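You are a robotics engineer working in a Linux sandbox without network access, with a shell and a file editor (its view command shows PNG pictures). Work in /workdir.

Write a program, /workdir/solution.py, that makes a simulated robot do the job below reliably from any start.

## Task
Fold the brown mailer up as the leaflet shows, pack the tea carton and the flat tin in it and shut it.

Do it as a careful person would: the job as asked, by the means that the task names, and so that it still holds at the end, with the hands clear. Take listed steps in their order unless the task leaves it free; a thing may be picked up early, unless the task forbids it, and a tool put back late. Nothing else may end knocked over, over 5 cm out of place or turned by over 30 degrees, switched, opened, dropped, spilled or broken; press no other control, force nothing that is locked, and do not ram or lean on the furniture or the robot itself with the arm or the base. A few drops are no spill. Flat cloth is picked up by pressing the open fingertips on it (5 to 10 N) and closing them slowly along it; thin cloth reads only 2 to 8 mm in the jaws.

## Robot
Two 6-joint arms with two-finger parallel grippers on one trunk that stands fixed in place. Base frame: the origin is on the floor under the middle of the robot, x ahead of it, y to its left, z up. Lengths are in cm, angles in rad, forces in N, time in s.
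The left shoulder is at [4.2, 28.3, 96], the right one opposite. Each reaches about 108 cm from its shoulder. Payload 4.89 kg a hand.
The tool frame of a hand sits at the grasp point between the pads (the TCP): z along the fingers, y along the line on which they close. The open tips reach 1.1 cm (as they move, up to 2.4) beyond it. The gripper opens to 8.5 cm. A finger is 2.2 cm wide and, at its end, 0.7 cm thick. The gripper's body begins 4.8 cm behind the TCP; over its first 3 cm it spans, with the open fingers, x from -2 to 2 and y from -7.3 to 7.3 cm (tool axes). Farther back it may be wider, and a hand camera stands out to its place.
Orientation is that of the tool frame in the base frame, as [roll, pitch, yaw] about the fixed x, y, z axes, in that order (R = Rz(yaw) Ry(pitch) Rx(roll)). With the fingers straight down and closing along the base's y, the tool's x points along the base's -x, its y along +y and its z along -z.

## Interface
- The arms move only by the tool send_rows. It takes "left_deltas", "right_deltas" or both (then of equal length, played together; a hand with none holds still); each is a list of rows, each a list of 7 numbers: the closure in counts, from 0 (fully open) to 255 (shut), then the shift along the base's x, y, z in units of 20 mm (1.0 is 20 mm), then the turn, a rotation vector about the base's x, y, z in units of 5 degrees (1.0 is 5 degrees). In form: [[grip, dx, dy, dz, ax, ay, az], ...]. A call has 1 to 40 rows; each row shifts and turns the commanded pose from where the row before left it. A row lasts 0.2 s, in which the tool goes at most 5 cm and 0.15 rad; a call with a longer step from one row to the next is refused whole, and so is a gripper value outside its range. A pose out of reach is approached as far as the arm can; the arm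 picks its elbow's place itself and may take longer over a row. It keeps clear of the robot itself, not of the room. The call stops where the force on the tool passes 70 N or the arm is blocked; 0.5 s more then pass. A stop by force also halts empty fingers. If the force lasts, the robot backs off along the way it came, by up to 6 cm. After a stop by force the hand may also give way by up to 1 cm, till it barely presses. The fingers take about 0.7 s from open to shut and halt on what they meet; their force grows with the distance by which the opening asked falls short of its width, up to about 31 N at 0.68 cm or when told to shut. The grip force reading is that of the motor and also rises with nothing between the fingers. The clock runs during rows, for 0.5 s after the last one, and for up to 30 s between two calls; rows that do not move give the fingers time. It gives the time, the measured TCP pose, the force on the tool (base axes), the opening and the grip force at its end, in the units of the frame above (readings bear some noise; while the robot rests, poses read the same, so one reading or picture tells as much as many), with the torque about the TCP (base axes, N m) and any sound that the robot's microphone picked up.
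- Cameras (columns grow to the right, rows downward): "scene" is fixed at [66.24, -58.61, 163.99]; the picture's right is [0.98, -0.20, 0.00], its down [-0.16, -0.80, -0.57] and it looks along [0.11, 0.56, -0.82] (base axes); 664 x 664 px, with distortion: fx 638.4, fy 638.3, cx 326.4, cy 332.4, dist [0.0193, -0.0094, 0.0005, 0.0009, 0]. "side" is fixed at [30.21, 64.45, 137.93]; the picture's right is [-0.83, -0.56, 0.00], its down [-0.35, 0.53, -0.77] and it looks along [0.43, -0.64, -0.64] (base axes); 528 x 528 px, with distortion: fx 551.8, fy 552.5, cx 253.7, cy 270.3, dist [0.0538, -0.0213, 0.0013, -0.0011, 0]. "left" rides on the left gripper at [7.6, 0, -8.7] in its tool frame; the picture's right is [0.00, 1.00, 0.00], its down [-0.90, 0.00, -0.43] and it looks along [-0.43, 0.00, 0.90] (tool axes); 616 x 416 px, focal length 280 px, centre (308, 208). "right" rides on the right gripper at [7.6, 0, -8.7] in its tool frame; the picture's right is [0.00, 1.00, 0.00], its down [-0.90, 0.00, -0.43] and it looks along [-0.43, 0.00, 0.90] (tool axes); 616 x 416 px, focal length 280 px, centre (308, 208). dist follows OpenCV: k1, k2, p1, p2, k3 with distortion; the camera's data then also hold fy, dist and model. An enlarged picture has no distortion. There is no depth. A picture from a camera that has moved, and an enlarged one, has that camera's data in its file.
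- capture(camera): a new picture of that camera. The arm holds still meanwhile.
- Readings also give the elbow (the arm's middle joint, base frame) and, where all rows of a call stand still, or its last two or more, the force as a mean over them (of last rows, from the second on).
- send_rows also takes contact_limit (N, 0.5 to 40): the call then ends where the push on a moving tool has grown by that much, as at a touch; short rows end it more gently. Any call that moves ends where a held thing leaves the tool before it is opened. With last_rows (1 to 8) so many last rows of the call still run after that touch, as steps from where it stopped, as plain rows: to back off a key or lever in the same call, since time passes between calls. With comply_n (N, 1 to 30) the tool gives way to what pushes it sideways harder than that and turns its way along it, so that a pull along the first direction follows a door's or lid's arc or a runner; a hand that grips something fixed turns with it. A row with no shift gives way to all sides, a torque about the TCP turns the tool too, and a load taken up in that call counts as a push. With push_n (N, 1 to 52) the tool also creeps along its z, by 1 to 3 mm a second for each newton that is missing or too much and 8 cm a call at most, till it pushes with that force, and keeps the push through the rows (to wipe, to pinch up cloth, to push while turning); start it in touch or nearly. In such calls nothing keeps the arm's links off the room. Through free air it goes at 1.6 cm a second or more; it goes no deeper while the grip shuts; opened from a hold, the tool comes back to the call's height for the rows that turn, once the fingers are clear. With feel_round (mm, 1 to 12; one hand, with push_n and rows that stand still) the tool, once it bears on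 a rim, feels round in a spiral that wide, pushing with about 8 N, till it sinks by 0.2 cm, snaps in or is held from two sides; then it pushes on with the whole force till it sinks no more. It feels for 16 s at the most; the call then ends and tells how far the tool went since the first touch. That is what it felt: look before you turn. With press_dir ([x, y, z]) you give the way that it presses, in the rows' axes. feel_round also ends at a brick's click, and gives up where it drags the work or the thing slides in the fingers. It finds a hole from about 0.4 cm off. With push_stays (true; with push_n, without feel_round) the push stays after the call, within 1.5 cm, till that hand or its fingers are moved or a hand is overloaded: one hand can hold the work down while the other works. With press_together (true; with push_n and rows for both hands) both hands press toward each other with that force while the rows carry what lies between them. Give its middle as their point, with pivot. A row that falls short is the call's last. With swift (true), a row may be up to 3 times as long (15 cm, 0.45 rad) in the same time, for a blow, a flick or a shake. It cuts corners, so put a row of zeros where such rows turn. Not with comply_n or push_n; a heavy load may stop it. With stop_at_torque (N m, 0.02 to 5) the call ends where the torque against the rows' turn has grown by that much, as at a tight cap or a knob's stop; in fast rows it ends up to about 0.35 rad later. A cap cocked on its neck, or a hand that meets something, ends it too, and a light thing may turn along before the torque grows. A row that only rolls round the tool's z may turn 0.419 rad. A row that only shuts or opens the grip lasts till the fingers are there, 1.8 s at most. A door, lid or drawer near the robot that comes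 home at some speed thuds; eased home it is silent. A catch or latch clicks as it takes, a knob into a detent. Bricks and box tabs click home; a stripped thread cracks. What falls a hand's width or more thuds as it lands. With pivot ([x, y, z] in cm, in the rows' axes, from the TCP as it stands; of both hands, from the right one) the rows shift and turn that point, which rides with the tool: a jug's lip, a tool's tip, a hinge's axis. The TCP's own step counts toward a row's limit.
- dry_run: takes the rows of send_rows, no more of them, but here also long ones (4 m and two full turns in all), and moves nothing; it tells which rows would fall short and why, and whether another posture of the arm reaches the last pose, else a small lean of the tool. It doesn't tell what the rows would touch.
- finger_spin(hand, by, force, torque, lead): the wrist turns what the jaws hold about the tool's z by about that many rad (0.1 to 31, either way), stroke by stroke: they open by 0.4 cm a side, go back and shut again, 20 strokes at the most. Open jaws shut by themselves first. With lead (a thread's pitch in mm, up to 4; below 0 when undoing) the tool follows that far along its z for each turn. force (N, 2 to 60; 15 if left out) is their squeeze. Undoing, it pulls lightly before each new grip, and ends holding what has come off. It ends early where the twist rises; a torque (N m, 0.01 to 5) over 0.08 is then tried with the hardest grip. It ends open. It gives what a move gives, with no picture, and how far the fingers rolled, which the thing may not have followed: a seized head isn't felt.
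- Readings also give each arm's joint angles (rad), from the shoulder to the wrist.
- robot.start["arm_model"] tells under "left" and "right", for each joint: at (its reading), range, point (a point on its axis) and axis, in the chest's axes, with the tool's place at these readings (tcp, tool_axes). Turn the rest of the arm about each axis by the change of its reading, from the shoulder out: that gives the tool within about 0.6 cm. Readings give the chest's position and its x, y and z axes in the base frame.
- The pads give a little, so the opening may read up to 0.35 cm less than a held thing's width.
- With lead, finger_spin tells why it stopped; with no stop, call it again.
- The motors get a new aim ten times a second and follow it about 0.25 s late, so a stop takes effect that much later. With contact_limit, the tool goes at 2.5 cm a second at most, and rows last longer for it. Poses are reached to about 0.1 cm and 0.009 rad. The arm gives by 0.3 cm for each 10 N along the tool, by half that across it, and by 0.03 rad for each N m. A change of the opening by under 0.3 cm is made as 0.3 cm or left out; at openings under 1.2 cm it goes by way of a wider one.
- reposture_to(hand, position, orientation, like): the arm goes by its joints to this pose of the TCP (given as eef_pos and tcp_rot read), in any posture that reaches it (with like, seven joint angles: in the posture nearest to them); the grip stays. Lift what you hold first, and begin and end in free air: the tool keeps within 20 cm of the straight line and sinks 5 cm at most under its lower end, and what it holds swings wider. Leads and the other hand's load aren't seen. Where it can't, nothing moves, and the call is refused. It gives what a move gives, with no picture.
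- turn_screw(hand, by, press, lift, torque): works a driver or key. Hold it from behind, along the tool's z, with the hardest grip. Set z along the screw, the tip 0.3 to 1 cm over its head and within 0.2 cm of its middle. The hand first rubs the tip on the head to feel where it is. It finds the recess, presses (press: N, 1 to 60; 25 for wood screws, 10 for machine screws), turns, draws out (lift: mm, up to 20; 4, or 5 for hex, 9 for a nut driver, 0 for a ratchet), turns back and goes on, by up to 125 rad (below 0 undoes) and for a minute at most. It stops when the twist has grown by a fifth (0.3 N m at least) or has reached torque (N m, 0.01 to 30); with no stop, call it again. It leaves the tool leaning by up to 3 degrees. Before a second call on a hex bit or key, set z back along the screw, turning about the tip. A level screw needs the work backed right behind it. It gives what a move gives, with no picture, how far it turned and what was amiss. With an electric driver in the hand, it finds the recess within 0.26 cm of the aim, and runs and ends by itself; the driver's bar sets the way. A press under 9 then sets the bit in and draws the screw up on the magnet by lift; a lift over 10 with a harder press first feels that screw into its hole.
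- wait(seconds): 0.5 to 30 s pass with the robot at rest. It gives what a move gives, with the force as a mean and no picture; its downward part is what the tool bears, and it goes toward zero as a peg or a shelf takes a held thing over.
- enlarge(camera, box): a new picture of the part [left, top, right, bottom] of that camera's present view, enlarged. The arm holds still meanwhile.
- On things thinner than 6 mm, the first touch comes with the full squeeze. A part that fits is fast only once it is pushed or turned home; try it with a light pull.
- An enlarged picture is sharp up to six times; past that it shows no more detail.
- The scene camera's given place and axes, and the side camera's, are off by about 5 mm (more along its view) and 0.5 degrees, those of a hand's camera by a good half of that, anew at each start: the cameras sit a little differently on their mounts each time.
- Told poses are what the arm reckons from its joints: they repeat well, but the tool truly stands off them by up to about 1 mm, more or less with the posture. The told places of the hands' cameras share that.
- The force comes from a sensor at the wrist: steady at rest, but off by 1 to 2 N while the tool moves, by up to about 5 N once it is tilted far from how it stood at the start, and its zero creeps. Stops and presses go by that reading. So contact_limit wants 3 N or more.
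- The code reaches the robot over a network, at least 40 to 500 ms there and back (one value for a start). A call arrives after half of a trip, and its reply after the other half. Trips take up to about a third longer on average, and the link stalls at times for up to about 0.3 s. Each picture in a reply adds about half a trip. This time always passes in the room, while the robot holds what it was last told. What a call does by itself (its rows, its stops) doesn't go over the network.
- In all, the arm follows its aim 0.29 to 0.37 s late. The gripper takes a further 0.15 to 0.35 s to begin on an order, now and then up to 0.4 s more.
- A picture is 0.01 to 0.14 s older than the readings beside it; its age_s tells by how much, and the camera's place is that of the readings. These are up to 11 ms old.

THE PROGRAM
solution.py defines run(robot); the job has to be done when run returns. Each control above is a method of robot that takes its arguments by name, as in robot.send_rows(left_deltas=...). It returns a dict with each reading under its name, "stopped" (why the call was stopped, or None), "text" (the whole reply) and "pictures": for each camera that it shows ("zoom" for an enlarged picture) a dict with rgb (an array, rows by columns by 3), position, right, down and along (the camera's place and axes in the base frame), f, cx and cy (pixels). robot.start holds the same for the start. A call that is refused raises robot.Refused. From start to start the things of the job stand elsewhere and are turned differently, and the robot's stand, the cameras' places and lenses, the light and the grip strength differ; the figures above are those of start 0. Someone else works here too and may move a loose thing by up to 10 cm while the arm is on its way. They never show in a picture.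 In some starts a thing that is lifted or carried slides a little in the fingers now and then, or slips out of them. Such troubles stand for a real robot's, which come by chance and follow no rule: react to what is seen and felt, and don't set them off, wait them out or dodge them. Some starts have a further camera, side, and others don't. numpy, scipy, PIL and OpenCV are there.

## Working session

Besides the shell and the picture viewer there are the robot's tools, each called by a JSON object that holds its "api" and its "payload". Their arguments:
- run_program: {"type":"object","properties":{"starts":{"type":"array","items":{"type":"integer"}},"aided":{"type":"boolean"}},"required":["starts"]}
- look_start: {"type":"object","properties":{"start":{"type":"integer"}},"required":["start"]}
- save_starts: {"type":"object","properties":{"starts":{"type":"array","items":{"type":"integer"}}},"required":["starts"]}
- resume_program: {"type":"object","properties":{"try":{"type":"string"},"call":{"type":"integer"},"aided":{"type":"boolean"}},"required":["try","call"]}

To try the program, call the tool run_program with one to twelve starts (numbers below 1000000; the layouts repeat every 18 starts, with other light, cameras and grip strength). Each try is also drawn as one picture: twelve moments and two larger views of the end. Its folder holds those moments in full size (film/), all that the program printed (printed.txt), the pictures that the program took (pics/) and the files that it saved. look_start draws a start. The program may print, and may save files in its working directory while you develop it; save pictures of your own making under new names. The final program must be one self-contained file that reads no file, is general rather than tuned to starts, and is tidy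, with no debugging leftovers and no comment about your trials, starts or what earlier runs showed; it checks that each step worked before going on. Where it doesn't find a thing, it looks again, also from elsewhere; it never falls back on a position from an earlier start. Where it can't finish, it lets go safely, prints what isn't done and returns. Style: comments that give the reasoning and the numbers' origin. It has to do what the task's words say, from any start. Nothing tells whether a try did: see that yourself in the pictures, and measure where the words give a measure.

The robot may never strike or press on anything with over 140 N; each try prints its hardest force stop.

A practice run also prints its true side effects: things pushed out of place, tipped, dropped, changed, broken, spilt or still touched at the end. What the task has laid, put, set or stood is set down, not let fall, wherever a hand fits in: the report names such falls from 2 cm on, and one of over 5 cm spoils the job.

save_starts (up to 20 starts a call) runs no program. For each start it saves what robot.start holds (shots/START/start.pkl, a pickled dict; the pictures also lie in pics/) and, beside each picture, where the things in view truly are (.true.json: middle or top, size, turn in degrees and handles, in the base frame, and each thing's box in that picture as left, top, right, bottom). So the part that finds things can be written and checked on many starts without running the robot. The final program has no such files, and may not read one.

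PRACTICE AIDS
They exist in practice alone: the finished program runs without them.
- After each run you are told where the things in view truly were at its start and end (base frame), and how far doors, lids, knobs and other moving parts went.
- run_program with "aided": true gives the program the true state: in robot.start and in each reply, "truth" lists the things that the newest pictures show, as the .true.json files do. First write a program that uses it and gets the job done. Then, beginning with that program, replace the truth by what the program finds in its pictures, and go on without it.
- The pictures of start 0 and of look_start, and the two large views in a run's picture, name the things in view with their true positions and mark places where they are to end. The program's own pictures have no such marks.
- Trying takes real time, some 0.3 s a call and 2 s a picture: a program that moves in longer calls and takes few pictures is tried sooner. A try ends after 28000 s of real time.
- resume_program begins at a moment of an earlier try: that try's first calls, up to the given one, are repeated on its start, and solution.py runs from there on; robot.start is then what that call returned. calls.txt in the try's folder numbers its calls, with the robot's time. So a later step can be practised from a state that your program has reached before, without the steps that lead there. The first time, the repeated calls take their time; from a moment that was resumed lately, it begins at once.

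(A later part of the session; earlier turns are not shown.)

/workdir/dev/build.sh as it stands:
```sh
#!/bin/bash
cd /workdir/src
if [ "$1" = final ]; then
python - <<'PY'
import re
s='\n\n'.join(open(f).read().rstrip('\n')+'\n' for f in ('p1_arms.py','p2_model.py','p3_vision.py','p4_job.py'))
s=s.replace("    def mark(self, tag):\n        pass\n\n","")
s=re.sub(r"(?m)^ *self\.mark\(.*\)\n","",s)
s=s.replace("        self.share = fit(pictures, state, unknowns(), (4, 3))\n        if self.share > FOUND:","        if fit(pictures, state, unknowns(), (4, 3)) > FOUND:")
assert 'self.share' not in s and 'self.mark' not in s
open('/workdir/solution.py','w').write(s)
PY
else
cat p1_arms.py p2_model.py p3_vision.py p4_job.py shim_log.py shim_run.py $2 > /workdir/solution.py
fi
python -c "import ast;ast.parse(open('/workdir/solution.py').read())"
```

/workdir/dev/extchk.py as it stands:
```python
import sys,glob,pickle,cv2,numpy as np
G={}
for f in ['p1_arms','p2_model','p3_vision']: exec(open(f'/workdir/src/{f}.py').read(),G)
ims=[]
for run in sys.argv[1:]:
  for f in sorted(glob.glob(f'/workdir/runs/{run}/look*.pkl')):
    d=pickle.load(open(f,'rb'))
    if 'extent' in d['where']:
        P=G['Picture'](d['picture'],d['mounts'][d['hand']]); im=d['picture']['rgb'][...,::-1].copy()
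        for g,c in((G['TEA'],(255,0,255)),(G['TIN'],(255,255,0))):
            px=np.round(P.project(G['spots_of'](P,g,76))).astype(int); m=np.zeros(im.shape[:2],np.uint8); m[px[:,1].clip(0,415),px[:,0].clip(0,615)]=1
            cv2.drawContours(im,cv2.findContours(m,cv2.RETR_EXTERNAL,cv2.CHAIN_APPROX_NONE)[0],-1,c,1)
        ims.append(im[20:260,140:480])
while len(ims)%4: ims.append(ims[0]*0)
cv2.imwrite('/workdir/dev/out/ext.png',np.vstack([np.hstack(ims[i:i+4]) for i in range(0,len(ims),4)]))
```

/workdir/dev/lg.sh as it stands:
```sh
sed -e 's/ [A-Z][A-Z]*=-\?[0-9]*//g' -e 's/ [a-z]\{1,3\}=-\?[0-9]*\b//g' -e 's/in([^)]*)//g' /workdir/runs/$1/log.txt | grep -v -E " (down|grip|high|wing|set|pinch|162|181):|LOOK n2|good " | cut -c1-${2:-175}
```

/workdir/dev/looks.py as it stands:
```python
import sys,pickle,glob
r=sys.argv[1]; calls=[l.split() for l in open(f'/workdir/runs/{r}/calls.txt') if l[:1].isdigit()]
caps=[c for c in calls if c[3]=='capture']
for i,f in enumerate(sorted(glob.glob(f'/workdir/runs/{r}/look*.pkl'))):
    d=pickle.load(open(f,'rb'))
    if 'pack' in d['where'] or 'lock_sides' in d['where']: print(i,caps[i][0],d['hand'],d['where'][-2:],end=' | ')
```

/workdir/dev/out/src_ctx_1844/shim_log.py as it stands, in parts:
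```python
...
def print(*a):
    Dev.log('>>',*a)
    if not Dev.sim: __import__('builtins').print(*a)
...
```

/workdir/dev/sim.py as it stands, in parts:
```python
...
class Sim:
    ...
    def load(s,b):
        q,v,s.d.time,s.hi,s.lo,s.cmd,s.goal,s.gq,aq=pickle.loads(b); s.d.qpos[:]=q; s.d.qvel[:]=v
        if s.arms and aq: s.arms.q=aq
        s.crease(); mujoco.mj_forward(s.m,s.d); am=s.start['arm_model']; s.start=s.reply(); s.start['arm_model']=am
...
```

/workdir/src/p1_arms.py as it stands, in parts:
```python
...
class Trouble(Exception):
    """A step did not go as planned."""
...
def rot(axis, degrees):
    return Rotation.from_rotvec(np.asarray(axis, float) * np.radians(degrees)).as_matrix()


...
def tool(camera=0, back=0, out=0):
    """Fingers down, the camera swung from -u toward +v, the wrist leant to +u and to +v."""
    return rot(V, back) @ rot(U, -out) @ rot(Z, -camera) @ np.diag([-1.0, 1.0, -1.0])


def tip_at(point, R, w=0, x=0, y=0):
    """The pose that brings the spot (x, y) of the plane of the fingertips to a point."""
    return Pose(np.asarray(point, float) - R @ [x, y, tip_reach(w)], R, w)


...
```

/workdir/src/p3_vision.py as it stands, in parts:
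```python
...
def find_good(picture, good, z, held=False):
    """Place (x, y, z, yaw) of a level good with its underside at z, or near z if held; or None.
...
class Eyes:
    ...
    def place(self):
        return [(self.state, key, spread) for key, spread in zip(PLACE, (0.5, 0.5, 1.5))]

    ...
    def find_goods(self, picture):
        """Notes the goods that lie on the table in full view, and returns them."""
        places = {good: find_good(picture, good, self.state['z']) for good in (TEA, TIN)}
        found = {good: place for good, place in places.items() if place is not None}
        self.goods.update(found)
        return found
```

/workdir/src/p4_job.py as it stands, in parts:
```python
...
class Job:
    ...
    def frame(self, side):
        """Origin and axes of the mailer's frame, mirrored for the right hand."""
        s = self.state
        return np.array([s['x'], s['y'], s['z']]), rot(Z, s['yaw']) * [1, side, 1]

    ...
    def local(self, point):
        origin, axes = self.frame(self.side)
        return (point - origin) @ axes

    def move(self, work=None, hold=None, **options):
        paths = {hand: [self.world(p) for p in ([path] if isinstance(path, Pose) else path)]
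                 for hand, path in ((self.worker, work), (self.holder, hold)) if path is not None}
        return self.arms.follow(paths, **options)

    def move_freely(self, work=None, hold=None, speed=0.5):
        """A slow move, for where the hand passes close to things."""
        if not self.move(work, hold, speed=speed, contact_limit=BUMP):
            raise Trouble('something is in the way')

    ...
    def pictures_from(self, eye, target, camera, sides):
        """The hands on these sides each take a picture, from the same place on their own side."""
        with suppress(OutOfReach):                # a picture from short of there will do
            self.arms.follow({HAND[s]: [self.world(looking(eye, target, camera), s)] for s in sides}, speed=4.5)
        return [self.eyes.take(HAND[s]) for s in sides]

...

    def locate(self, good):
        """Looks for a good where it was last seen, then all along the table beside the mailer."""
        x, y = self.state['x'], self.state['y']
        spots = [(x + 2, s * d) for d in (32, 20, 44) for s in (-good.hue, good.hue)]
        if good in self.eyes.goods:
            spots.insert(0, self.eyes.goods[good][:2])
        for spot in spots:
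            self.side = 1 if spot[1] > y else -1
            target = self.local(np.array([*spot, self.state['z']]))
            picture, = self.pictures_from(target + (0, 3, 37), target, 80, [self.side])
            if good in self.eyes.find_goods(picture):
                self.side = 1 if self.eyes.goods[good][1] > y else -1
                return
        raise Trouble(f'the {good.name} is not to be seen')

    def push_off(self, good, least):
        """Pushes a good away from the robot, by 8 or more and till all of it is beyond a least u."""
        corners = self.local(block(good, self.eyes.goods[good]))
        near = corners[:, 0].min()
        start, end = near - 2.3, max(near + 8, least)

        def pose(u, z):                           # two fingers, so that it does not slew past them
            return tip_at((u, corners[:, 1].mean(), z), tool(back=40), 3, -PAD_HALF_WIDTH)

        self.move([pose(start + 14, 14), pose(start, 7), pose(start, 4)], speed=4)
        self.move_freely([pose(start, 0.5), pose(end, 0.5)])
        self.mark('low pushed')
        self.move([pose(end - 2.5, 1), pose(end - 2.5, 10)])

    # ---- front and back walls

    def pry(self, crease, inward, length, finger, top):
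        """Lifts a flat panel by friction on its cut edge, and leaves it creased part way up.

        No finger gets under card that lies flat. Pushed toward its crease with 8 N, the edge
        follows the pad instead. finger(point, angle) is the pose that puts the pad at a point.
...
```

```bash
cd /workdir && bash dev/lg.sh 039_start107 200; python dev/extchk.py 039_start107; ls runs/039_start107 | tr '\n' ' '
```

```text
512 l out DROP 11.9: tip(-2.4 12.0 12.1) w6.44 F(0.3 0.3 0.1) H1 box(-0.0 0.1 0.1 0.0)  ff0 tea(-1.4 18.2 1.0 0.0 180.0) fla(-5.4 -30.2 0.9 13.0 0.0)
>> lay_tea: the jaws are empty
529 l out extent [[-4.2, 13.1], [1.2, 23.0]]: tip(4.9 4.2 29.0) w0.00 F(0.1 -0.4 -1.5) H1 box(-0.3 0.2 0.1 0.0)  ff33 tea(-1.6 18.3 1.0 0.0 180.0) fla(-5.7 -30.0 0.9 13.0 0.0)
   no good
   no good
565 l out DROP 7.2: tip(-1.9 7.2 11.9) w6.44 F(0.3 0.5 0.2) H1 box(-0.1 0.2 0.1 0.0)  ff0 tea(-1.4 4.3 4.3 3.0 139.0) fla(-5.7 -30.0 0.9 13.0 0.0)
>> lay_tea: the jaws are empty
583 l out extent [[-4.8, 0.0], [1.6, 9.1]]: tip(4.9 4.2 29.0) w0.00 F(0.5 -0.1 -1.1) H1 box(-0.2 0.2 0.0 0.0)  ff33 tea(-1.5 4.3 4.3 3.0 139.0) fla(-5.9 -30.0 0.9 13.0 0.0)
   STOP stopped in row 10 (left hand): the force on the tool changed by as much as was asked; the 
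600 l low touch: tip(-1.5 7.7 8.0) w0.00 F(0.1 0.4 -0.2) H1 box(-0.1 0.1 0.0 0.0)  ff33 tea(-1.3 3.1 1.3 0.0 180.0) fla(-5.9 -30.0 0.9 13.0 0.0)
607 l low slid: tip(0.8 3.0 7.1) w0.00 F(-0.2 0.1 -0.4) H0 box(-0.1 0.1 -0.2 0.0) ff33 tea(-1.2 3.1 1.3 0.0 180.0) fla(-5.9 -30.0 0.9 13.0 0.0)
618 l out extent [[-4.0, -1.8], [1.6, 8.1]]: tip(4.8 4.1 29.0) w0.00 F(0.1 -0.4 -1.1) H1 box(-0.2 0.2 -0.1 0.0)  ff32 tea(-1.4 3.1 1.3 0.0 180.0) fla(-6.1 -30.0 0.9 13.0 0.0)
   STOP stopped in row 25 (left hand): the force on the tool changed by as much as was asked; the 
637 l low touch: tip(-1.2 6.5 2.3) w0.00 F(0.2 0.5 1.6) H0 box(0.1 0.1 -0.1 0.0)  ff33 tea(-1.1 3.1 1.3 0.0 180.0) fla(-6.1 -30.0 0.9 13.0 0.0)
642 l low slid: tip(0.4 3.5 5.1) w0.00 F(-0.2 0.4 0.2) H1 box(0.1 0.1 -0.1 0.0) ff33 tea(0.4 0.3 1.3 0.0 180.0) fla(-6.1 -30.0 0.9 13.0 0.0)
653 l out extent [[-2.8, -4.5], [3.0, 5.4]]: tip(4.8 4.1 29.0) w0.00 F(0.1 -0.7 -0.9) H0 box(-0.2 0.2 -0.4 0.0)  ff33 tea(0.1 0.4 1.3 0.0 180.0) fla(-6.5 -29.9 0.9 13.0 0.0)
678 r out DROP 8.6: tip(-2.6 8.6 10.2) w6.00 F(0.1 1.1 0.0) H0 box(-0.2 -0.2 -0.4 0.0)  ff0 tea(0.1 -0.4 1.3 0.0 180.0) fla(-2.6 8.6 7.5 1.0 0.0)
>> lay_tin: the jaws are empty
694 r out extent [[-7.2, 6.4], [1.8, 12.2]]: tip(4.9 4.1 28.9) w0.00 F(0.1 -0.1 -0.5) H0 box(-0.1 0.0 -0.1 0.0)  ff33 tea(0.2 -0.2 1.3 0.0 180.0) fla(-2.5 8.8 7.5 1.0 0.0)
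   STOP stopped in row 9 (right hand): the force on the tool changed by as much as was asked; the 
711 r low touch: tip(-2.6 8.0 8.5) w0.00 F(0.3 0.1 1.5) H0 box(-0.0 -0.1 0.1 0.0)  ff32 tea(0.3 -0.3 1.3 0.0 180.0) fla(-2.4 8.8 7.5 1.0 0.0)
725 r low slid: tip(0.9 19.6 4.6) w0.00 F(-0.6 -0.2 -0.5) H1 box(0.1 -0.1 0.1 0.0)  ff32 tea(0.3 -0.3 1.3 0.0 180.0) fla(-2.9 13.5 2.5 12.0 90.0)
737 r out extent [[-6.9, 11.9], [1.0, 15.2]]: tip(4.8 4.1 28.9) w0.00 F(-0.3 0.6 -0.1) H1 box(-0.1 -0.1 -0.1 0.0)  ff32 tea(0.2 -0.2 1.3 0.0 180.0) fla(-3.0 13.5 2.5 12.0 90.0)
   STOP stopped in row 17 (right hand): the force on the tool changed by as much as was asked; the
754 r low touch: tip(-2.9 13.4 5.0) w0.00 F(0.1 0.4 0.5) H1 box(-0.1 -0.1 0.1 0.0)  ff30 tea(0.2 -0.3 1.3 0.0 180.0) fla(-3.0 13.5 2.5 12.0 90.0)
765 r low slid: tip(0.3 20.8 7.9) w0.00 F(-1.1 0.8 0.2) H1 box(-0.1 -0.1 0.1 0.0)  ff30 tea(0.2 -0.3 1.3 0.0 180.0) fla(0.2 20.8 2.5 12.0 90.0)
776 r out extent [[-3.6, 18.1], [4.2, 22.7]]: tip(4.9 4.0 28.9) w0.00 F(0.8 0.0 0.1) H1 box(-0.1 -0.1 -0.1 0.0)  ff30 tea(0.2 -0.3 1.3 0.0 180.0) fla(0.3 20.8 2.5 12.0 90.0)
   no good
   no good
   no good
   no good
   no good
   no good
>> GIVE UP the flat tin is not to be seen
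calls.txt film film.png log.txt look00.pkl look01.pkl look02.pkl look03.pkl look04.pkl look05.pkl look06.pkl look07.pkl look08.pkl look09.pkl look10.pkl look11.pkl look12.pkl look13.pkl look14.pkl look15.pkl look16.pkl look17.pkl look18.pkl look19.pkl look20.pkl look21.pkl look22.pkl look23.pkl look24.pkl look25.pkl look26.pkl look27.pkl look28.pkl look29.pkl look30.pkl look31.pkl look32.pkl look33.pkl look34.pkl look35.pkl look36.pkl look37.pkl look38.pkl look39.pkl pics printed.txt solution.py 
```

View /workdir/dev/out/ext.png

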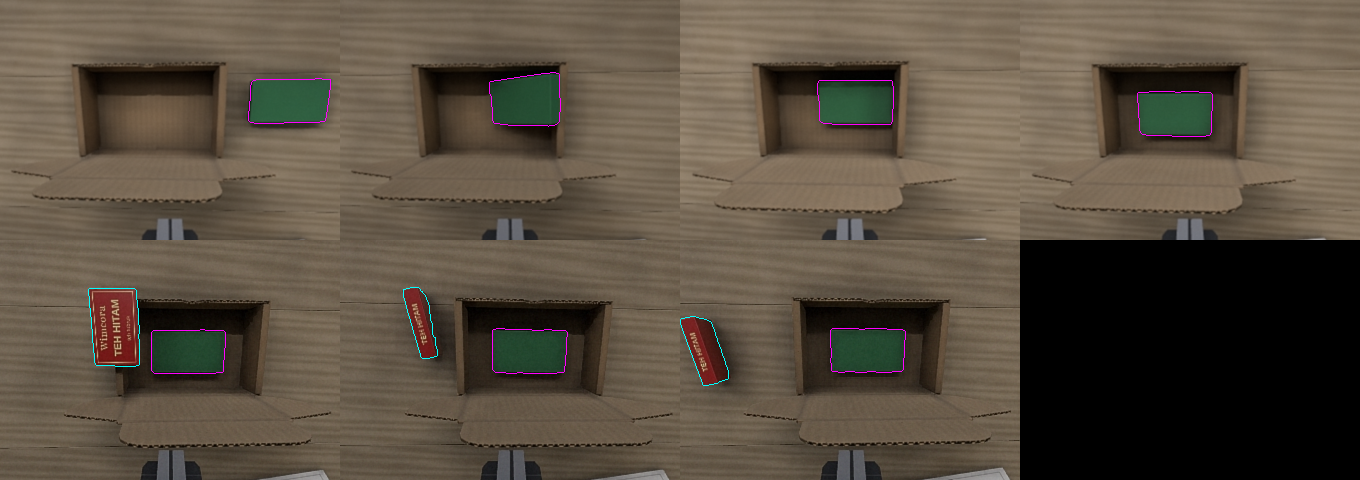

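```bash
cd /workdir && cat > dev/stand.py <<'E'
import sys,glob,pickle,cv2,numpy as np
G={}
for f in ['p1_arms','p2_model','p3_vision']: exec(open(f'/workdir/src/{f}.py').read(),G)
n=0
for f in sorted(sum((glob.glob(f'/workdir/runs/{r}/look*.pkl') for r in sys.argv[1:]),[])):
    d=pickle.load(open(f,'rb'))
    if 'locate' not in d['where']: continue
    P=G['Picture'](d['picture'],d['mounts'][d['hand']]); n+=1
    for g in (G['TEA'],G['TIN']):
        l,w,h=g.size; a=G['find_good'](P,g,d['state']['z']); b=G['find_good'](P,g._replace(size=(l,h,w)),d['state']['z'])
        if b is not None: print(f[-28:],g.name,'flat',a if a is None else a.round(1),'standing',b.round(1),d['truth'][g.name]['centre'],d['truth'][g.name]['tilt'])
print(n)
E
python dev/stand.py '039*' '038*' '037*' '029*' '03[0-3]*'; python dev/looks.py 039_start107 | tail -12
```

```text
runs/039_start107/look33.pkl flat tin flat None standing [ 49.6 -29.1  74.   11.7] [49.5, -29.2, 76.5] 90
runs/039_start107/look34.pkl flat tin flat None standing [ 49.6 -29.1  74.   12.3] [49.5, -29.2, 76.5] 90
runs/039_start107/look36.pkl flat tin flat None standing [ 49.7 -29.2  74.   11.9] [49.5, -29.2, 76.5] 90
80
0 2 left ['locate', 'pictures_from'] | 1 3 left ['lay_tea', 'fetch'] | 2 8 left ['lay_tea', 'fetch'] | 3 9 left ['look', 'pictures_from'] | 4 11 left ['look', 'pictures_from'] | 5 12 left ['extent', 'pictures_from'] | 6 14 left ['locate', 'pictures_from'] | 7 16 left ['locate', 'pictures_from'] | 8 21 right ['locate', 'pictures_from'] | 9 23 left ['locate', 'pictures_from'] | 10 51 left ['lay_tea', 'fetch'] | 11 53 left ['lay_tea', 'fetch'] | 12 61 left ['look', 'pictures_from'] | 13 63 left ['look', 'pictures_from'] | 14 76 left ['extent', 'pictures_from'] | 15 78 left ['look', 'pictures_from'] | 16 88 left ['look',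 'pictures_from'] | 17 90 left ['extent', 'pictures_from'] | 18 110 left ['look', 'pictures_from'] | 19 112 left ['look', 'pictures_from'] | 20 132 left ['extent', 'pictures_from'] | 21 134 right ['locate', 'pictures_from'] | 22 155 right ['lay_tin', 'fetch'] | 23 157 right ['lay_tin', 'fetch'] | 24 176 right ['look', 'pictures_from'] | 25 178 right ['look', 'pictures_from'] | 26 199 right ['extent', 'pictures_from'] | 27 201 right ['look', 'pictures_from'] | 28 204 right ['look', 'pictures_from'] | 29 210 right ['extent', 'pictures_from'] | 30 213 right ['look', 'pictures_from'] | 31 226 right ['look', 'pictures_from'] | 32 228 right ['extent', 'pictures_from'] | 33 230 right ['locate', 'pictures_from'] | 34 233 right ['locate', 'pictures_from'] | 35 235 left ['locate', 'pictures_from'] | 36 237 right ['locate', 'pictures_from'] | 37 239 left ['locate', 'pictures_from'] | 38 245 right ['locate', 'pictures_from'] | 39 248 left ['locate', 'pictures_from'] | 
```

```bash
cd /workdir && python - <<'E'
import pickle,cv2,numpy as np
ims=[]
for n in (6,7,9):
    d=pickle.load(open(f'runs/039_start107/look{n:02d}.pkl','rb')); ims.append(d['picture']['rgb'][...,::-1]); print(np.round(d['picture']['position'],1),d['goods'])
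cv2.imwrite('dev/out/t.png',cv2.resize(np.hstack(ims),None,fx=.75,fy=.75))
E
```

```text
[ 40.4  24.2 111.1] {'tea carton': array([ 40.3899149 ,  21.14072096,  73.96583651, 174.9248509 ]), 'flat tin': array([ 43.0007947 , -38.40183261,  73.96738415,  13.08119935])}
[ 50.7  35.1 111. ] {'tea carton': array([ 40.3899149 ,  21.14072096,  73.96583651, 174.9248509 ]), 'flat tin': array([ 43.0007947 , -38.40183261,  73.96738415,  13.08119935])}
[ 50.7  23.1 111. ] {'tea carton': array([ 40.3899149 ,  21.14072096,  73.96583651, 174.9248509 ]), 'flat tin': array([ 43.00744335, -38.4114307 ,  73.96565065,  13.00050251])}
```

View /workdir/dev/out/t.png

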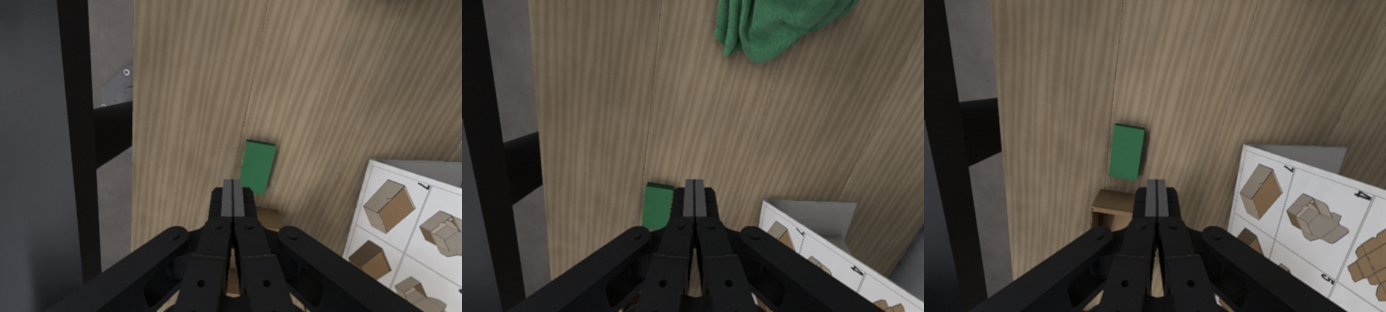

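```bash
cd /workdir && python - <<'E'
p='src/p4_job.py'; s=open(p).read()
a=s.index("    def locate(self, good):"); b=s.index("    def push_off(")
new='''    def locate(self, good):
        """Looks for a good where it was last seen, then all along the table beside the mailer."""
        x, y, z = (self.state[key] for key in 'xyz')
        spots = [(x + 2, centre + s * d) for centre, d in ((0, 32), (y, 18), (0, 44)) for s in (-good.hue, good.hue)]
        if good in self.eyes.goods:
            spots.insert(0, self.eyes.goods[good][:2])
        length, width, height = good.size
        for spot in spots:
            self.side = 1 if spot[1] > y else -1
            target = self.local(np.array([*spot, z]))
            for _ in range(2):
                picture, = self.pictures_from(target + (0, 3, 37), target, 80, [self.side])
                if good in self.eyes.find_goods(picture):
                    self.side = 1 if self.eyes.goods[good][1] > y else -1
                    return
                on_side = find_good(picture, good._replace(size=(length, height, width)), z)
                if on_side is None:
                    break
                self.topple(on_side)
        raise Trouble(f'the {good.name} is not to be seen')

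    def topple(self, place):
        """Lays flat a good that has landed on its side, tipping it away from the tray and the robot."""
        middle, across = self.local(place[:3]), rot(Z, place[3])[:, 1] @ self.frame(self.side)[1]
        across *= np.sign(across @ (U + V))

        def pose(ahead, z):
            return tip_at(middle + across * ahead + Z * z, tool(90))

        self.move([pose(-3.2, 16), pose(-3.2, 8)], speed=4)
        # It is past its balance after 2 cm, over which the spot touched rises by 0.5.
        self.move_freely([pose(-3.2, 4), pose(-2, 4), pose(0.8, 4.7)])
        self.move(pose(0.8, 16))

'''
s=s[:a]+new+s[b:]
open(p,'w').write(s)
E
cat dev/mkres.py; python - <<'E'
import pickle
d=pickle.load(open('/workdir/runs/039_start107/look33.pkl','rb')); print(d['clock'],d['where'])
E
sed -n 225,240p runs/039_start107/calls.txt | cut -c1-120; grep -n capture runs/039_start107/calls.txt | tail -9 | cut -c1-100
```

```text
"""python dev/mkres.py run look 'code' -> src/res.py"""
import sys,pickle,numpy as np
d=pickle.load(open(f'/workdir/runs/{sys.argv[1]}/look{int(sys.argv[2]):02d}.pkl','rb'))
st={k:float(v) for k,v in d['state'].items()}
open('/workdir/src/res.py','w').write(f'''
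def _run(robot):
    j=Job(robot); j.state.update({st}); j.side={1 if d['hand']=='left' else -1}
    for h,m in { {k:v.tolist() for k,v in d['mounts'].items()} }.items(): j.eyes.mounts[h][:]=m
    for g in(TEA,TIN): j.eyes.goods[g]=np.array({ {k:v.tolist() for k,v in d['goods'].items()} }[g.name])
    exec({sys.argv[3]!r},{{**globals(),'j':j}})
''')
781.5 ['pack', 'locate', 'pictures_from']
225 525.1 s send_rows
226 525.2 s capture
227 526.8 s send_rows
228 526.9 s capture
229 529.0 s send_rows
230 529.0 s capture
231 532.3 s send_rows
232 534.0 s send_rows
233 534.1 s capture
234 536.6 s send_rows
235 536.7 s capture
236 538.5 s send_rows
237 538.6 s capture
238 540.9 s send_rows
239 540.9 s capture
240 542.9 s send_rows
359:359 774.1 s capture
361:361 776.3 s capture
364:364 781.6 s capture
366:366 783.0 s capture
368:368 785.0 s capture
370:370 786.4 s capture
372:372 788.2 s capture
374:374 791.2 s capture
376:376 793.3 s capture
```

```bash
cd /workdir && python dev/mkres.py 039_start107 33 "
try:
    j.pack(TIN,j.lay_tin); j.shut(); print('done')
except Trouble as t: print('GIVE UP',t); j.let_go()
" && dev/build.sh x res.py
```

```text
(no output)
```

{"api": "resume_program", "payload": {"try": "039_start107", "call": 361, "aided": true}}

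```text
start 107: the program ran to its end; ended at 949 s after 86 calls; force stops 0; side effects: order carton was dropped, not set down; tea carton was let fall 6 cm into its place; picture: runs/040_start107/film.png
truly, at the start (base frame, cm): brown mailer middle [39.4, -8.7, 74.1], turned -94.0 degrees; tea carton middle [40.4, 21.2, 75.0], turned -5.0 degrees; brown mailer inside top [39.8, -8.7, 74.3], turned -94.0 degrees; flat tin middle [42.9, -38.5, 74.9], turned -167.0 degrees; brown mailer left lid wing middle [57.3, 0.5, 74.1], turned to 0.0 degrees (shut 90.0, open 0.0); brown mailer left back ear middle [48.7, 1.9, 74.1], turned to 0.0 degrees (shut 90.0, open 0.0); brown mailer left inner wall middle [40.7, 10.4, 74.1], turned to 0.0 degrees (shut 90.0, open 0.0); brown mailer left wall top middle [40.4, 7.0, 74.1], turned to 0.0 degrees (shut 90.0, open 0.0); brown mailer left outer wall middle [40.2, 3.5, 74.1], turned to -0.0 degrees (shut 90.0, open 0.0); brown mailer lid middle [56.7, -9.8, 74.1], turned to -0.0 degrees (shut 90.0, open 0.0); mailer leaflet middle [80.5, -4.4, 87.3], turned -82.0 degrees; brown mailer back wall middle [48.1, -9.3, 74.1], turned to -0.0 degrees (shut 90.0, open 0.0); brown mailer tuck flap middle [64.8, -10.3, 74.1], turned to -0.0 degrees (shut 90.0, open 0.0); brown mailer left front ear middle [31.6, 3.0, 74.1], turned to -0.0 degrees (shut 90.0, open 0.0); brown mailer right lid wing middle [56.0, -20.0, 74.1], turned to 0.0 degrees (shut 90.0, open 0.0); brown mailer front wall middle [30.8, -8.1, 74.1], turned to 0.0 degrees (shut 90.0, open 0.0)
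truly, at the end (base frame, cm): brown mailer middle [49.6, -8.3, 74.1], turned -90.0 degrees; tea carton middle [50.0, -8.1, 75.3], turned 90.0 degrees; brown mailer inside top [50.0, -8.3, 74.3], turned -90.0 degrees; brown mailer right wall top middle [49.7, -17.1, 80.4], turned to 90.6 degrees (shut 90.0, open 0.0); brown mailer right outer wall middle [49.7, -17.4, 77.3], turned to 89.6 degrees (shut 90.0, open 0.0); brown mailer right lid wing middle [49.8, -16.2, 77.9], turned to 89.9 degrees (shut 90.0, open 0.0); brown mailer right inner wall middle [49.7, -16.7, 77.3], turned to 88.8 degrees (shut 90.0, open 0.0); green t-shirt middle [61.7, 50.2, 77.7], its own corners (two of the hem, then the upper outer ends) [[60.7, 41.9, 74.2], [58.9, 50.9, 74.2], [71.8, 51.9, 74.1], [54.2, 44.5, 74.1]], the middle of its top edge [68.6, 59.0, 74.7], 17% lying open; brown mailer lid middle [49.6, -8.3, 80.2], turned to 91.3 degrees (shut 90.0, open 0.0); brown mailer back wall middle [55.1, -8.2, 77.3], turned to 91.1 degrees (shut 90.0, open 0.0); brown mailer tuck flap middle [44.3, -8.3, 77.2], turned to 88.3 degrees (shut 90.0, open 0.0); brown mailer front wall middle [44.0, -8.3, 77.3], turned to 89.2 degrees (shut 90.0, open 0.0); brown mailer left wall top middle [49.5, 0.5, 80.5], turned to 88.6 degrees (shut 90.0, open 0.0); brown mailer left lid wing middle [49.6, -0.4, 77.9], turned to 91.5 degrees (shut 90.0, open 0.0); brown mailer left outer wall middle [49.5, 0.8, 77.3], turned to 89.6 degrees (shut 90.0, open 0.0); brown mailer left inner wall middle [49.5, 0.1, 77.4], turned to 90.7 degrees (shut 90.0, open 0.0)
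truly, parts that move: brown mailer left lid wing turns from 90 (shut) to 0 (open) degrees: 0 at the start, 0 to 158.8 on the way, 91.5 at the end; brown mailer left back ear turns from 90 (shut) to 0 (open) degrees: 0 at the start, 0 to 89.5 on the way, 89.5 at the end; brown mailer left inner wall turns from 90 (shut) to 0 (open) degrees: 0 at the start, 0 to 90.7 on the way, 90.7 at the end; brown mailer left wall top turns from 90 (shut) to 0 (open) degrees: 0 at the start, 0 to 88.7 on the way, 88.6 at the end; brown mailer left outer wall turns from 90 (shut) to 0 (open) degrees: -0 at the start, -0 to 89.6 on the way, 89.6 at the end; brown mailer lid turns from 90 (shut) to 0 (open) degrees: -0 at the start, -5 to 91.3 on the way, 91.3 at the end; brown mailer back wall turns from 90 (shut) to 0 (open) degrees: -0 at the start, -0 to 91.2 on the way, 91.1 at the end; brown mailer tuck flap turns from 90 (shut) to 0 (open) degrees: -0 at the start, -0 to 111.3 on the way, 88.3 at the end
done
```

```bash
cd /workdir && bash dev/lg.sh 040_start107 200; grep good runs/040_start107/log.txt
```

```text
   no good
807 r over: tip(-0.7 -0.3 10.1) w4.99 F(-0.8 0.7 -0.8) H1 box(-0.1 -0.1 -0.1 0.0)  ff18 tea(0.2 -0.3 1.3 0.0 180.0) fla(-0.6 -0.3 10.3 1.0 180.0)
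807 r.40: tip(-0.7 -0.3 10.1) w4.99 F(-0.8 0.7 -0.8) H1 box(-0.1 -0.1 -0.1 0.0) 
   STOP stopped in row 11 (right hand): the force on the tool changed by as much as was asked; the
813 r low: tip(0.4 -0.3 3.0) w4.99 F(-0.6 0.8 0.4) H0 box(-0.1 -0.1 -0.1 0.0)  ff18 tea(0.2 -0.3 1.3 0.0 180.0) fla(0.4 -0.3 3.3 1.0 180.0)
817 r out: tip(-4.7 7.7 18.2) w6.23 F(-0.4 0.7 0.5) H1 box(-0.1 -0.1 -0.1 0.0)  ff0 tea(0.2 -0.3 1.3 0.0 180.0) fla(0.4 -0.3 3.2 1.0 180.0)
825 r out extent [[-3.8, -2.7], [4.5, 2.3]]: tip(4.8 4.1 28.9) w0.00 F(0.1 0.2 -0.5) H0 box(-0.1 -0.1 -0.1 0.0)  ff33 tea(0.2 -0.3 1.3 0.0 180.0) fla(0.4 -0.3 3.2 1.0 180.0)
936 l 96: tip(-4.0 0.1 6.4) w5.89 F(1.3 1.3 6.3) H2 box(-0.0 0.2 -0.2 0.0)
>> done
   no good
   good flat tin [ 50.2 -32.1  74.   11.7] err [ 0.7 -2.9 -0.3]
```

```bash
cd /workdir && dev/build.sh final && cp solution.py dev/out/final_v2.py && wc -l solution.py && awk 'length>120{print FILENAME": "FNR": "length}' solution.py; grep -n -E "mark|Dev|pickle|open\(|truth" solution.py; python - <<'E'
import ast,builtins
t=ast.parse(open('/workdir/solution.py').read())
defs={n.name for n in ast.walk(t) if isinstance(n,(ast.FunctionDef,ast.ClassDef))}
used={n.id for n in ast.walk(t) if isinstance(n,ast.Name) and isinstance(n.ctx,ast.Load)}|{n.attr for n in ast.walk(t) if isinstance(n,ast.Attribute)}
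print('unused defs',defs-used)
stored={n.id for n in ast.walk(t) if isinstance(n,ast.Name) and isinstance(n.ctx,ast.Store)}
print('unused vars',stored-used)
args={a.arg for n in ast.walk(t) if isinstance(n,ast.arguments) for a in n.args+n.kwonlyargs+[x for x in(n.vararg,n.kwarg) if x]}
imps={(a.asname or a.name) for n in ast.walk(t) if isinstance(n,(ast.Import,ast.ImportFrom)) for a in n.names}
print('undefined',{n.id for n in ast.walk(t) if isinstance(n,ast.Name)}-defs-stored-args-imps-set(dir(builtins)), 'unused imports',imps-used)
E
```

```text
1516 solution.py
unused defs {'run', '__init__'}
unused vars {'_'}
undefined {'trouble'} unused imports set()
```

{"api": "run_program", "payload": {"starts": [8100,8201,8302,8403,8504,8605,8706,8807,8908,9009,9110,9211]}}

```text
start 8100: the program ran to its end; ended at 724 s after 337 calls; force stops 0; side effects: none; picture: runs/041_start8100/film.png
truly, at the start (base frame, cm): brown mailer middle [70.8, -8.4, 74.1], turned -118.0 degrees; tea carton middle [76.5, 32.1, 75.0], turned 114.0 degrees; brown mailer inside top [71.2, -8.6, 74.3], turned -118.0 degrees; flat tin middle [72.8, -36.4, 74.9], turned -150.0 degrees; brown mailer right inner wall middle [61.9, -25.4, 74.1], turned to 0.0 degrees (shut 90.0, open 0.0); brown mailer right wall top middle [63.5, -22.4, 74.1], turned to 0.0 degrees (shut 90.0, open 0.0); brown mailer right front ear middle [58.0, -14.4, 74.1], turned to -0.0 degrees (shut 90.0, open 0.0); brown mailer right outer wall middle [65.1, -19.3, 74.1], turned to -0.0 degrees (shut 90.0, open 0.0); brown mailer right back ear middle [73.2, -22.3, 74.1], turned to 0.0 degrees (shut 90.0, open 0.0); brown mailer left front ear middle [68.4, 5.5, 74.1], turned to -0.0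 degrees (shut 90.0, open 0.0); brown mailer front wall middle [63.1, -4.4, 74.1], turned to 0.0 degrees (shut 90.0, open 0.0); brown mailer left wall top middle [78.1, 5.5, 74.1], turned to 0.0 degrees (shut 90.0, open 0.0); brown mailer left inner wall middle [79.7, 8.5, 74.1], turned to 0.0 degrees (shut 90.0, open 0.0); brown mailer left outer wall middle [76.5, 2.4, 74.1], turned to -0.0 degrees (shut 90.0, open 0.0); brown mailer right lid wing middle [81.3, -25.5, 74.1], turned to 0.0 degrees (shut 90.0, open 0.0); brown mailer back wall middle [78.5, -12.5, 74.1], turned to -0.0 degrees (shut 90.0, open 0.0)
truly, at the end (base frame, cm): brown mailer middle [66.1, -0.3, 74.1], turned -90.0 degrees; tea carton middle [66.5, 0.3, 75.3], turned 92.0 degrees; brown mailer inside top [66.5, -0.3, 74.3], turned -90.0 degrees; flat tin middle [66.8, -0.2, 77.2], turned -180.0 degrees; brown mailer right wall top middle [66.1, -9.1, 80.5], turned to 89.7 degrees (shut 90.0, open 0.0); brown mailer left wall top middle [66.2, 8.4, 80.5], turned to 87.5 degrees (shut 90.0, open 0.0); brown mailer right front ear middle [62.9, -9.1, 77.2], turned to 89.5 degrees (shut 90.0, open 0.0); brown mailer right outer wall middle [66.1, -9.4, 77.3], turned to 89.6 degrees (shut 90.0, open 0.0); brown mailer left front ear middle [63.0, 8.4, 77.2], turned to 89.5 degrees (shut 90.0, open 0.0); brown mailer left outer wall middle [66.2, 8.8, 77.3], turned to 89.6 degrees (shut 90.0, open 0.0); brown mailer right inner wall middle [66.1, -8.7, 77.4], turned to 89.7 degrees (shut 90.0, open 0.0); brown mailer right lid wing middle [66.2, -8.2, 77.9], turned to 91.6 degrees (shut 90.0, open 0.0); brown mailer left inner wall middle [66.2, 8.1, 77.4], turned to 91.8 degrees (shut 90.0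, open 0.0); brown mailer left lid wing middle [66.3, 7.6, 77.9], turned to 89.6 degrees (shut 90.0, open 0.0); brown mailer right back ear middle [69.1, -9.1, 77.1], turned to 89.5 degrees (shut 90.0, open 0.0); brown mailer left back ear middle [69.2, 8.4, 77.1], turned to 89.5 degrees (shut 90.0, open 0.0)
truly, parts that move: brown mailer right inner wall turns from 90 (shut) to 0 (open) degrees: 0 at the start, 0 to 107.7 on the way, 89.7 at the end; brown mailer right wall top turns from 90 (shut) to 0 (open) degrees: 0 at the start, -0.4 to 99.4 on the way, 89.7 at the end; brown mailer right front ear turns from 90 (shut) to 0 (open) degrees: -0 at the start, -27.8 to 146.7 on the way, 89.5 at the end; brown mailer right outer wall turns from 90 (shut) to 0 (open) degrees: -0 at the start, -0.3 to 90.4 on the way, 89.6 at the end; brown mailer right back ear turns from 90 (shut) to 0 (open) degrees: 0 at the start, -32.7 to 151 on the way, 89.5 at the end; brown mailer left front ear turns from 90 (shut) to 0 (open) degrees: -0 at the start, -27.8 to 147.6 on the way, 89.5 at the end; brown mailer front wall turns from 90 (shut) to 0 (open) degrees: 0 at the start, -3.2 to 148.5 on the way, 89.3 at the end; brown mailer left wall top turns from 90 (shut) to 0 (open) degrees: 0 at the start, -0.4 to 99.1 on the way, 87.5 at the end
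lay_tea: the tea carton has been moved
The mailer is folded, packed and shut.

start 8201: the program ran to its end; ended at 755 s after 314 calls; force stops 0; side effects: none; picture: runs/041_start8201/film.png
truly, at the start (base frame, cm): brown mailer middle [58.9, -9.8, 74.1], turned -83.0 degrees; tea carton middle [68.1, 33.9, 75.0], turned 32.0 degrees; brown mailer inside top [59.3, -9.7, 74.3], turned -83.0 degrees; flat tin middle [63.4, -38.1, 74.9], turned 90.0 degrees; brown mailer right inner wall middle [61.3, -28.8, 74.1], turned to 0.0 degrees (shut 90.0, open 0.0); brown mailer left inner wall middle [56.5, 9.2, 74.1], turned to 0.0 degrees (shut 90.0, open 0.0); brown mailer left wall top middle [56.9, 5.8, 74.1], turned to 0.0 degrees (shut 90.0, open 0.0); brown mailer right wall top middle [60.9, -25.4, 74.1], turned to 0.0 degrees (shut 90.0, open 0.0); brown mailer left outer wall middle [57.4, 2.4, 74.1], turned to -0.0 degrees (shut 90.0, open 0.0); brown mailer right outer wall middle [60.5, -21.9, 74.1], turned to -0.0 degrees (shut 90.0, open 0.0); brown mailer left front ear middle [49.0, 0.3, 74.1], turned to -0.0 degrees (shut 90.0, open 0.0); brown mailer right back ear middle [68.8, -19.8, 74.1], turned to 0.0 degrees (shut 90.0, open 0.0); brown mailer left back ear middle [66.0, 2.4, 74.1], turned to 0.0 degrees (shut 90.0, open 0.0); brown mailer right front ear middle [51.8, -22.0, 74.1], turned to -0.0 degrees (shut 90.0, open 0.0); brown mailer right lid wing middle [77.3, -17.8, 74.1], turned to 0.0 degrees (shut 90.0, open 0.0); brown mailer left lid wing middle [74.8, 2.6, 74.1], turned to 0.0 degrees (shut 90.0, open 0.0)
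truly, at the end (base frame, cm): brown mailer middle [56.0, 0.2, 74.1], turned -88.0 degrees; tea carton middle [56.4, 0.8, 75.3], turned -87.0 degrees; brown mailer inside top [56.4, 0.2, 74.3], turned -88.0 degrees; brown mailer left wall top middle [55.8, 9.0, 80.5], turned to 89.1 degrees (shut 90.0, open 0.0); brown mailer right wall top middle [56.3, -8.6, 80.4], turned to 91.0 degrees (shut 90.0, open 0.0); brown mailer left outer wall middle [55.7, 9.3, 77.3], turned to 89.6 degrees (shut 90.0, open 0.0); brown mailer left back ear middle [58.8, 9.0, 77.1], turned to 89.5 degrees (shut 90.0, open 0.0); brown mailer right outer wall middle [56.3, -8.9, 77.3], turned to 89.6 degrees (shut 90.0, open 0.0); brown mailer left lid wing middle [55.9, 8.1, 77.9], turned to 89.9 degrees (shut 90.0, open 0.0); brown mailer left inner wall middle [55.8, 8.6, 77.4], turned to 90.2 degrees (shut 90.0, open 0.0); brown mailer right inner wall middle [56.3, -8.2, 77.3], turned to 88.4 degrees (shut 90.0, open 0.0); brown mailer right lid wing middle [56.4, -7.7, 77.9], turned to 91.1 degrees (shut 90.0, open 0.0); brown mailer right front ear middle [53.2, -8.7, 77.2], turned to 89.5 degrees (shut 90.0, open 0.0); brown mailer left front ear middle [52.6, 8.9, 77.2], turned to 89.5 degrees (shut 90.0, open 0.0); brown mailer lid middle [56.1, 0.2, 80.2], turned to 91.4 degrees (shut 90.0, open 0.0); brown mailer back wall middle [61.5, 0.4, 77.3], turned to 91.0 degrees (shut 90.0, open 0.0)
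truly, parts that move: brown mailer right inner wall turns from 90 (shut) to 0 (open) degrees: 0 at the start, 0 to 109.4 on the way, 88.4 at the end; brown mailer left inner wall turns from 90 (shut) to 0 (open) degrees: 0 at the start, 0 to 108.1 on the way, 90.2 at the end; brown mailer left wall top turns from 90 (shut) to 0 (open) degrees: 0 at the start, -0.5 to 99 on the way, 89.1 at the end; brown mailer right wall top turns from 90 (shut) to 0 (open) degrees: 0 at the start, -0.5 to 99.2 on the way, 91 at the end; brown mailer left outer wall turns from 90 (shut) to 0 (open) degrees: -0 at the start, -0.4 to 90.1 on the way, 89.6 at the end; brown mailer right outer wall turns from 90 (shut) to 0 (open) degrees: -0 at the start, -0 to 90.3 on the way, 89.6 at the end; brown mailer left front ear turns from 90 (shut) to 0 (open) degrees: -0 at the start, -43.1 to 147.5 on the way, 89.5 at the end; brown mailer right back ear turns from 90 (shut) to 0 (open) degrees: 0 at the start, -34.3 to 148.9 on the way, 89.5 at the end
The mailer is folded, packed and shut.

start 8302: the program ran to its end; ended at 719 s after 311 calls; force stops 0; side effects: none; picture: runs/041_start8302/film.png
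truly, at the start (base frame, cm): brown mailer middle [54.2, 1.5, 74.1], turned -108.0 degrees; tea carton middle [56.0, 32.1, 75.0], turned -52.0 degrees; brown mailer inside top [54.5, 1.4, 74.3], turned -108.0 degrees; flat tin middle [56.4, -32.9, 74.9], turned -126.0 degrees; brown mailer right inner wall middle [48.2, -16.7, 74.1], turned to 0.0 degrees (shut 90.0, open 0.0); brown mailer right back ear middle [58.8, -11.8, 74.1], turned to 0.0 degrees (shut 90.0, open 0.0); brown mailer right wall top middle [49.3, -13.5, 74.1], turned to 0.0 degrees (shut 90.0, open 0.0); brown mailer right lid wing middle [67.4, -13.6, 74.1], turned to 0.0 degrees (shut 90.0, open 0.0); brown mailer right outer wall middle [50.4, -10.2, 74.1], turned to -0.0 degrees (shut 90.0, open 0.0); brown mailer left inner wall middle [60.1, 19.7, 74.1], turned to 0.0 degrees (shut 90.0, open 0.0); green t-shirt middle [76.7, 55.2, 77.7], its own corners (two of the hem, then the upper outer ends) [[75.7, 46.9, 74.2], [73.9, 55.9, 74.2], [86.8, 56.9, 74.1], [69.2, 49.5, 74.1]], the middle of its top edge [83.6, 64.0, 74.7], 17% lying open; brown mailer left wall top middle [59.1, 16.4, 74.1], turned to 0.0 degrees (shut 90.0, open 0.0); brown mailer right front ear middle [42.5, -6.5, 74.1], turned to -0.0 degrees (shut 90.0, open 0.0); brown mailer back wall middle [62.5, -1.2, 74.1], turned to -0.0 degrees (shut 90.0, open 0.0); brown mailer lid middle [70.6, -3.9, 74.1], turned to -0.0 degrees (shut 90.0, open 0.0); brown mailer left outer wall middle [58.0, 13.1, 74.1], turned to -0.0 degrees (shut 90.0, open 0.0)
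truly, at the end (base frame, cm): brown mailer middle [52.6, -1.0, 74.1], turned -90.0 degrees; tea carton middle [53.0, -0.1, 75.3], turned -89.0 degrees; brown mailer inside top [53.0, -1.0, 74.3], turned -90.0 degrees; flat tin middle [53.3, -0.8, 77.2], turned 180.0 degrees; brown mailer right wall top middle [52.5, -9.8, 80.4], turned to 92.2 degrees (shut 90.0, open 0.0); brown mailer left wall top middle [52.6, 7.8, 80.5], turned to 88.5 degrees (shut 90.0, open 0.0); brown mailer right outer wall middle [52.5, -10.1, 77.3], turned to 89.6 degrees (shut 90.0, open 0.0); brown mailer right back ear middle [55.6, -9.8, 77.1], turned to 89.5 degrees (shut 90.0, open 0.0); brown mailer right lid wing middle [52.6, -9.0, 77.9], turned to 89.0 degrees (shut 90.0, open 0.0); brown mailer right inner wall middle [52.5, -9.4, 77.3], turned to 87.2 degrees (shut 90.0, open 0.0); brown mailer right front ear middle [49.4, -9.8, 77.2], turned to 89.5 degrees (shut 90.0, open 0.0); brown mailer left outer wall middle [52.6, 8.1, 77.3], turned to 89.6 degrees (shut 90.0, open 0.0); brown mailer left back ear middle [55.7, 7.7, 77.1], turned to 89.5 degrees (shut 90.0, open 0.0); brown mailer left inner wall middle [52.6, 7.4, 77.4], turned to 90.8 degrees (shut 90.0, open 0.0); brown mailer left lid wing middle [52.7, 6.9, 77.9], turned to 90.7 degrees (shut 90.0, open 0.0); brown mailer left front ear middle [49.5, 7.8, 77.2], turned to 89.5 degrees (shut 90.0, open 0.0)
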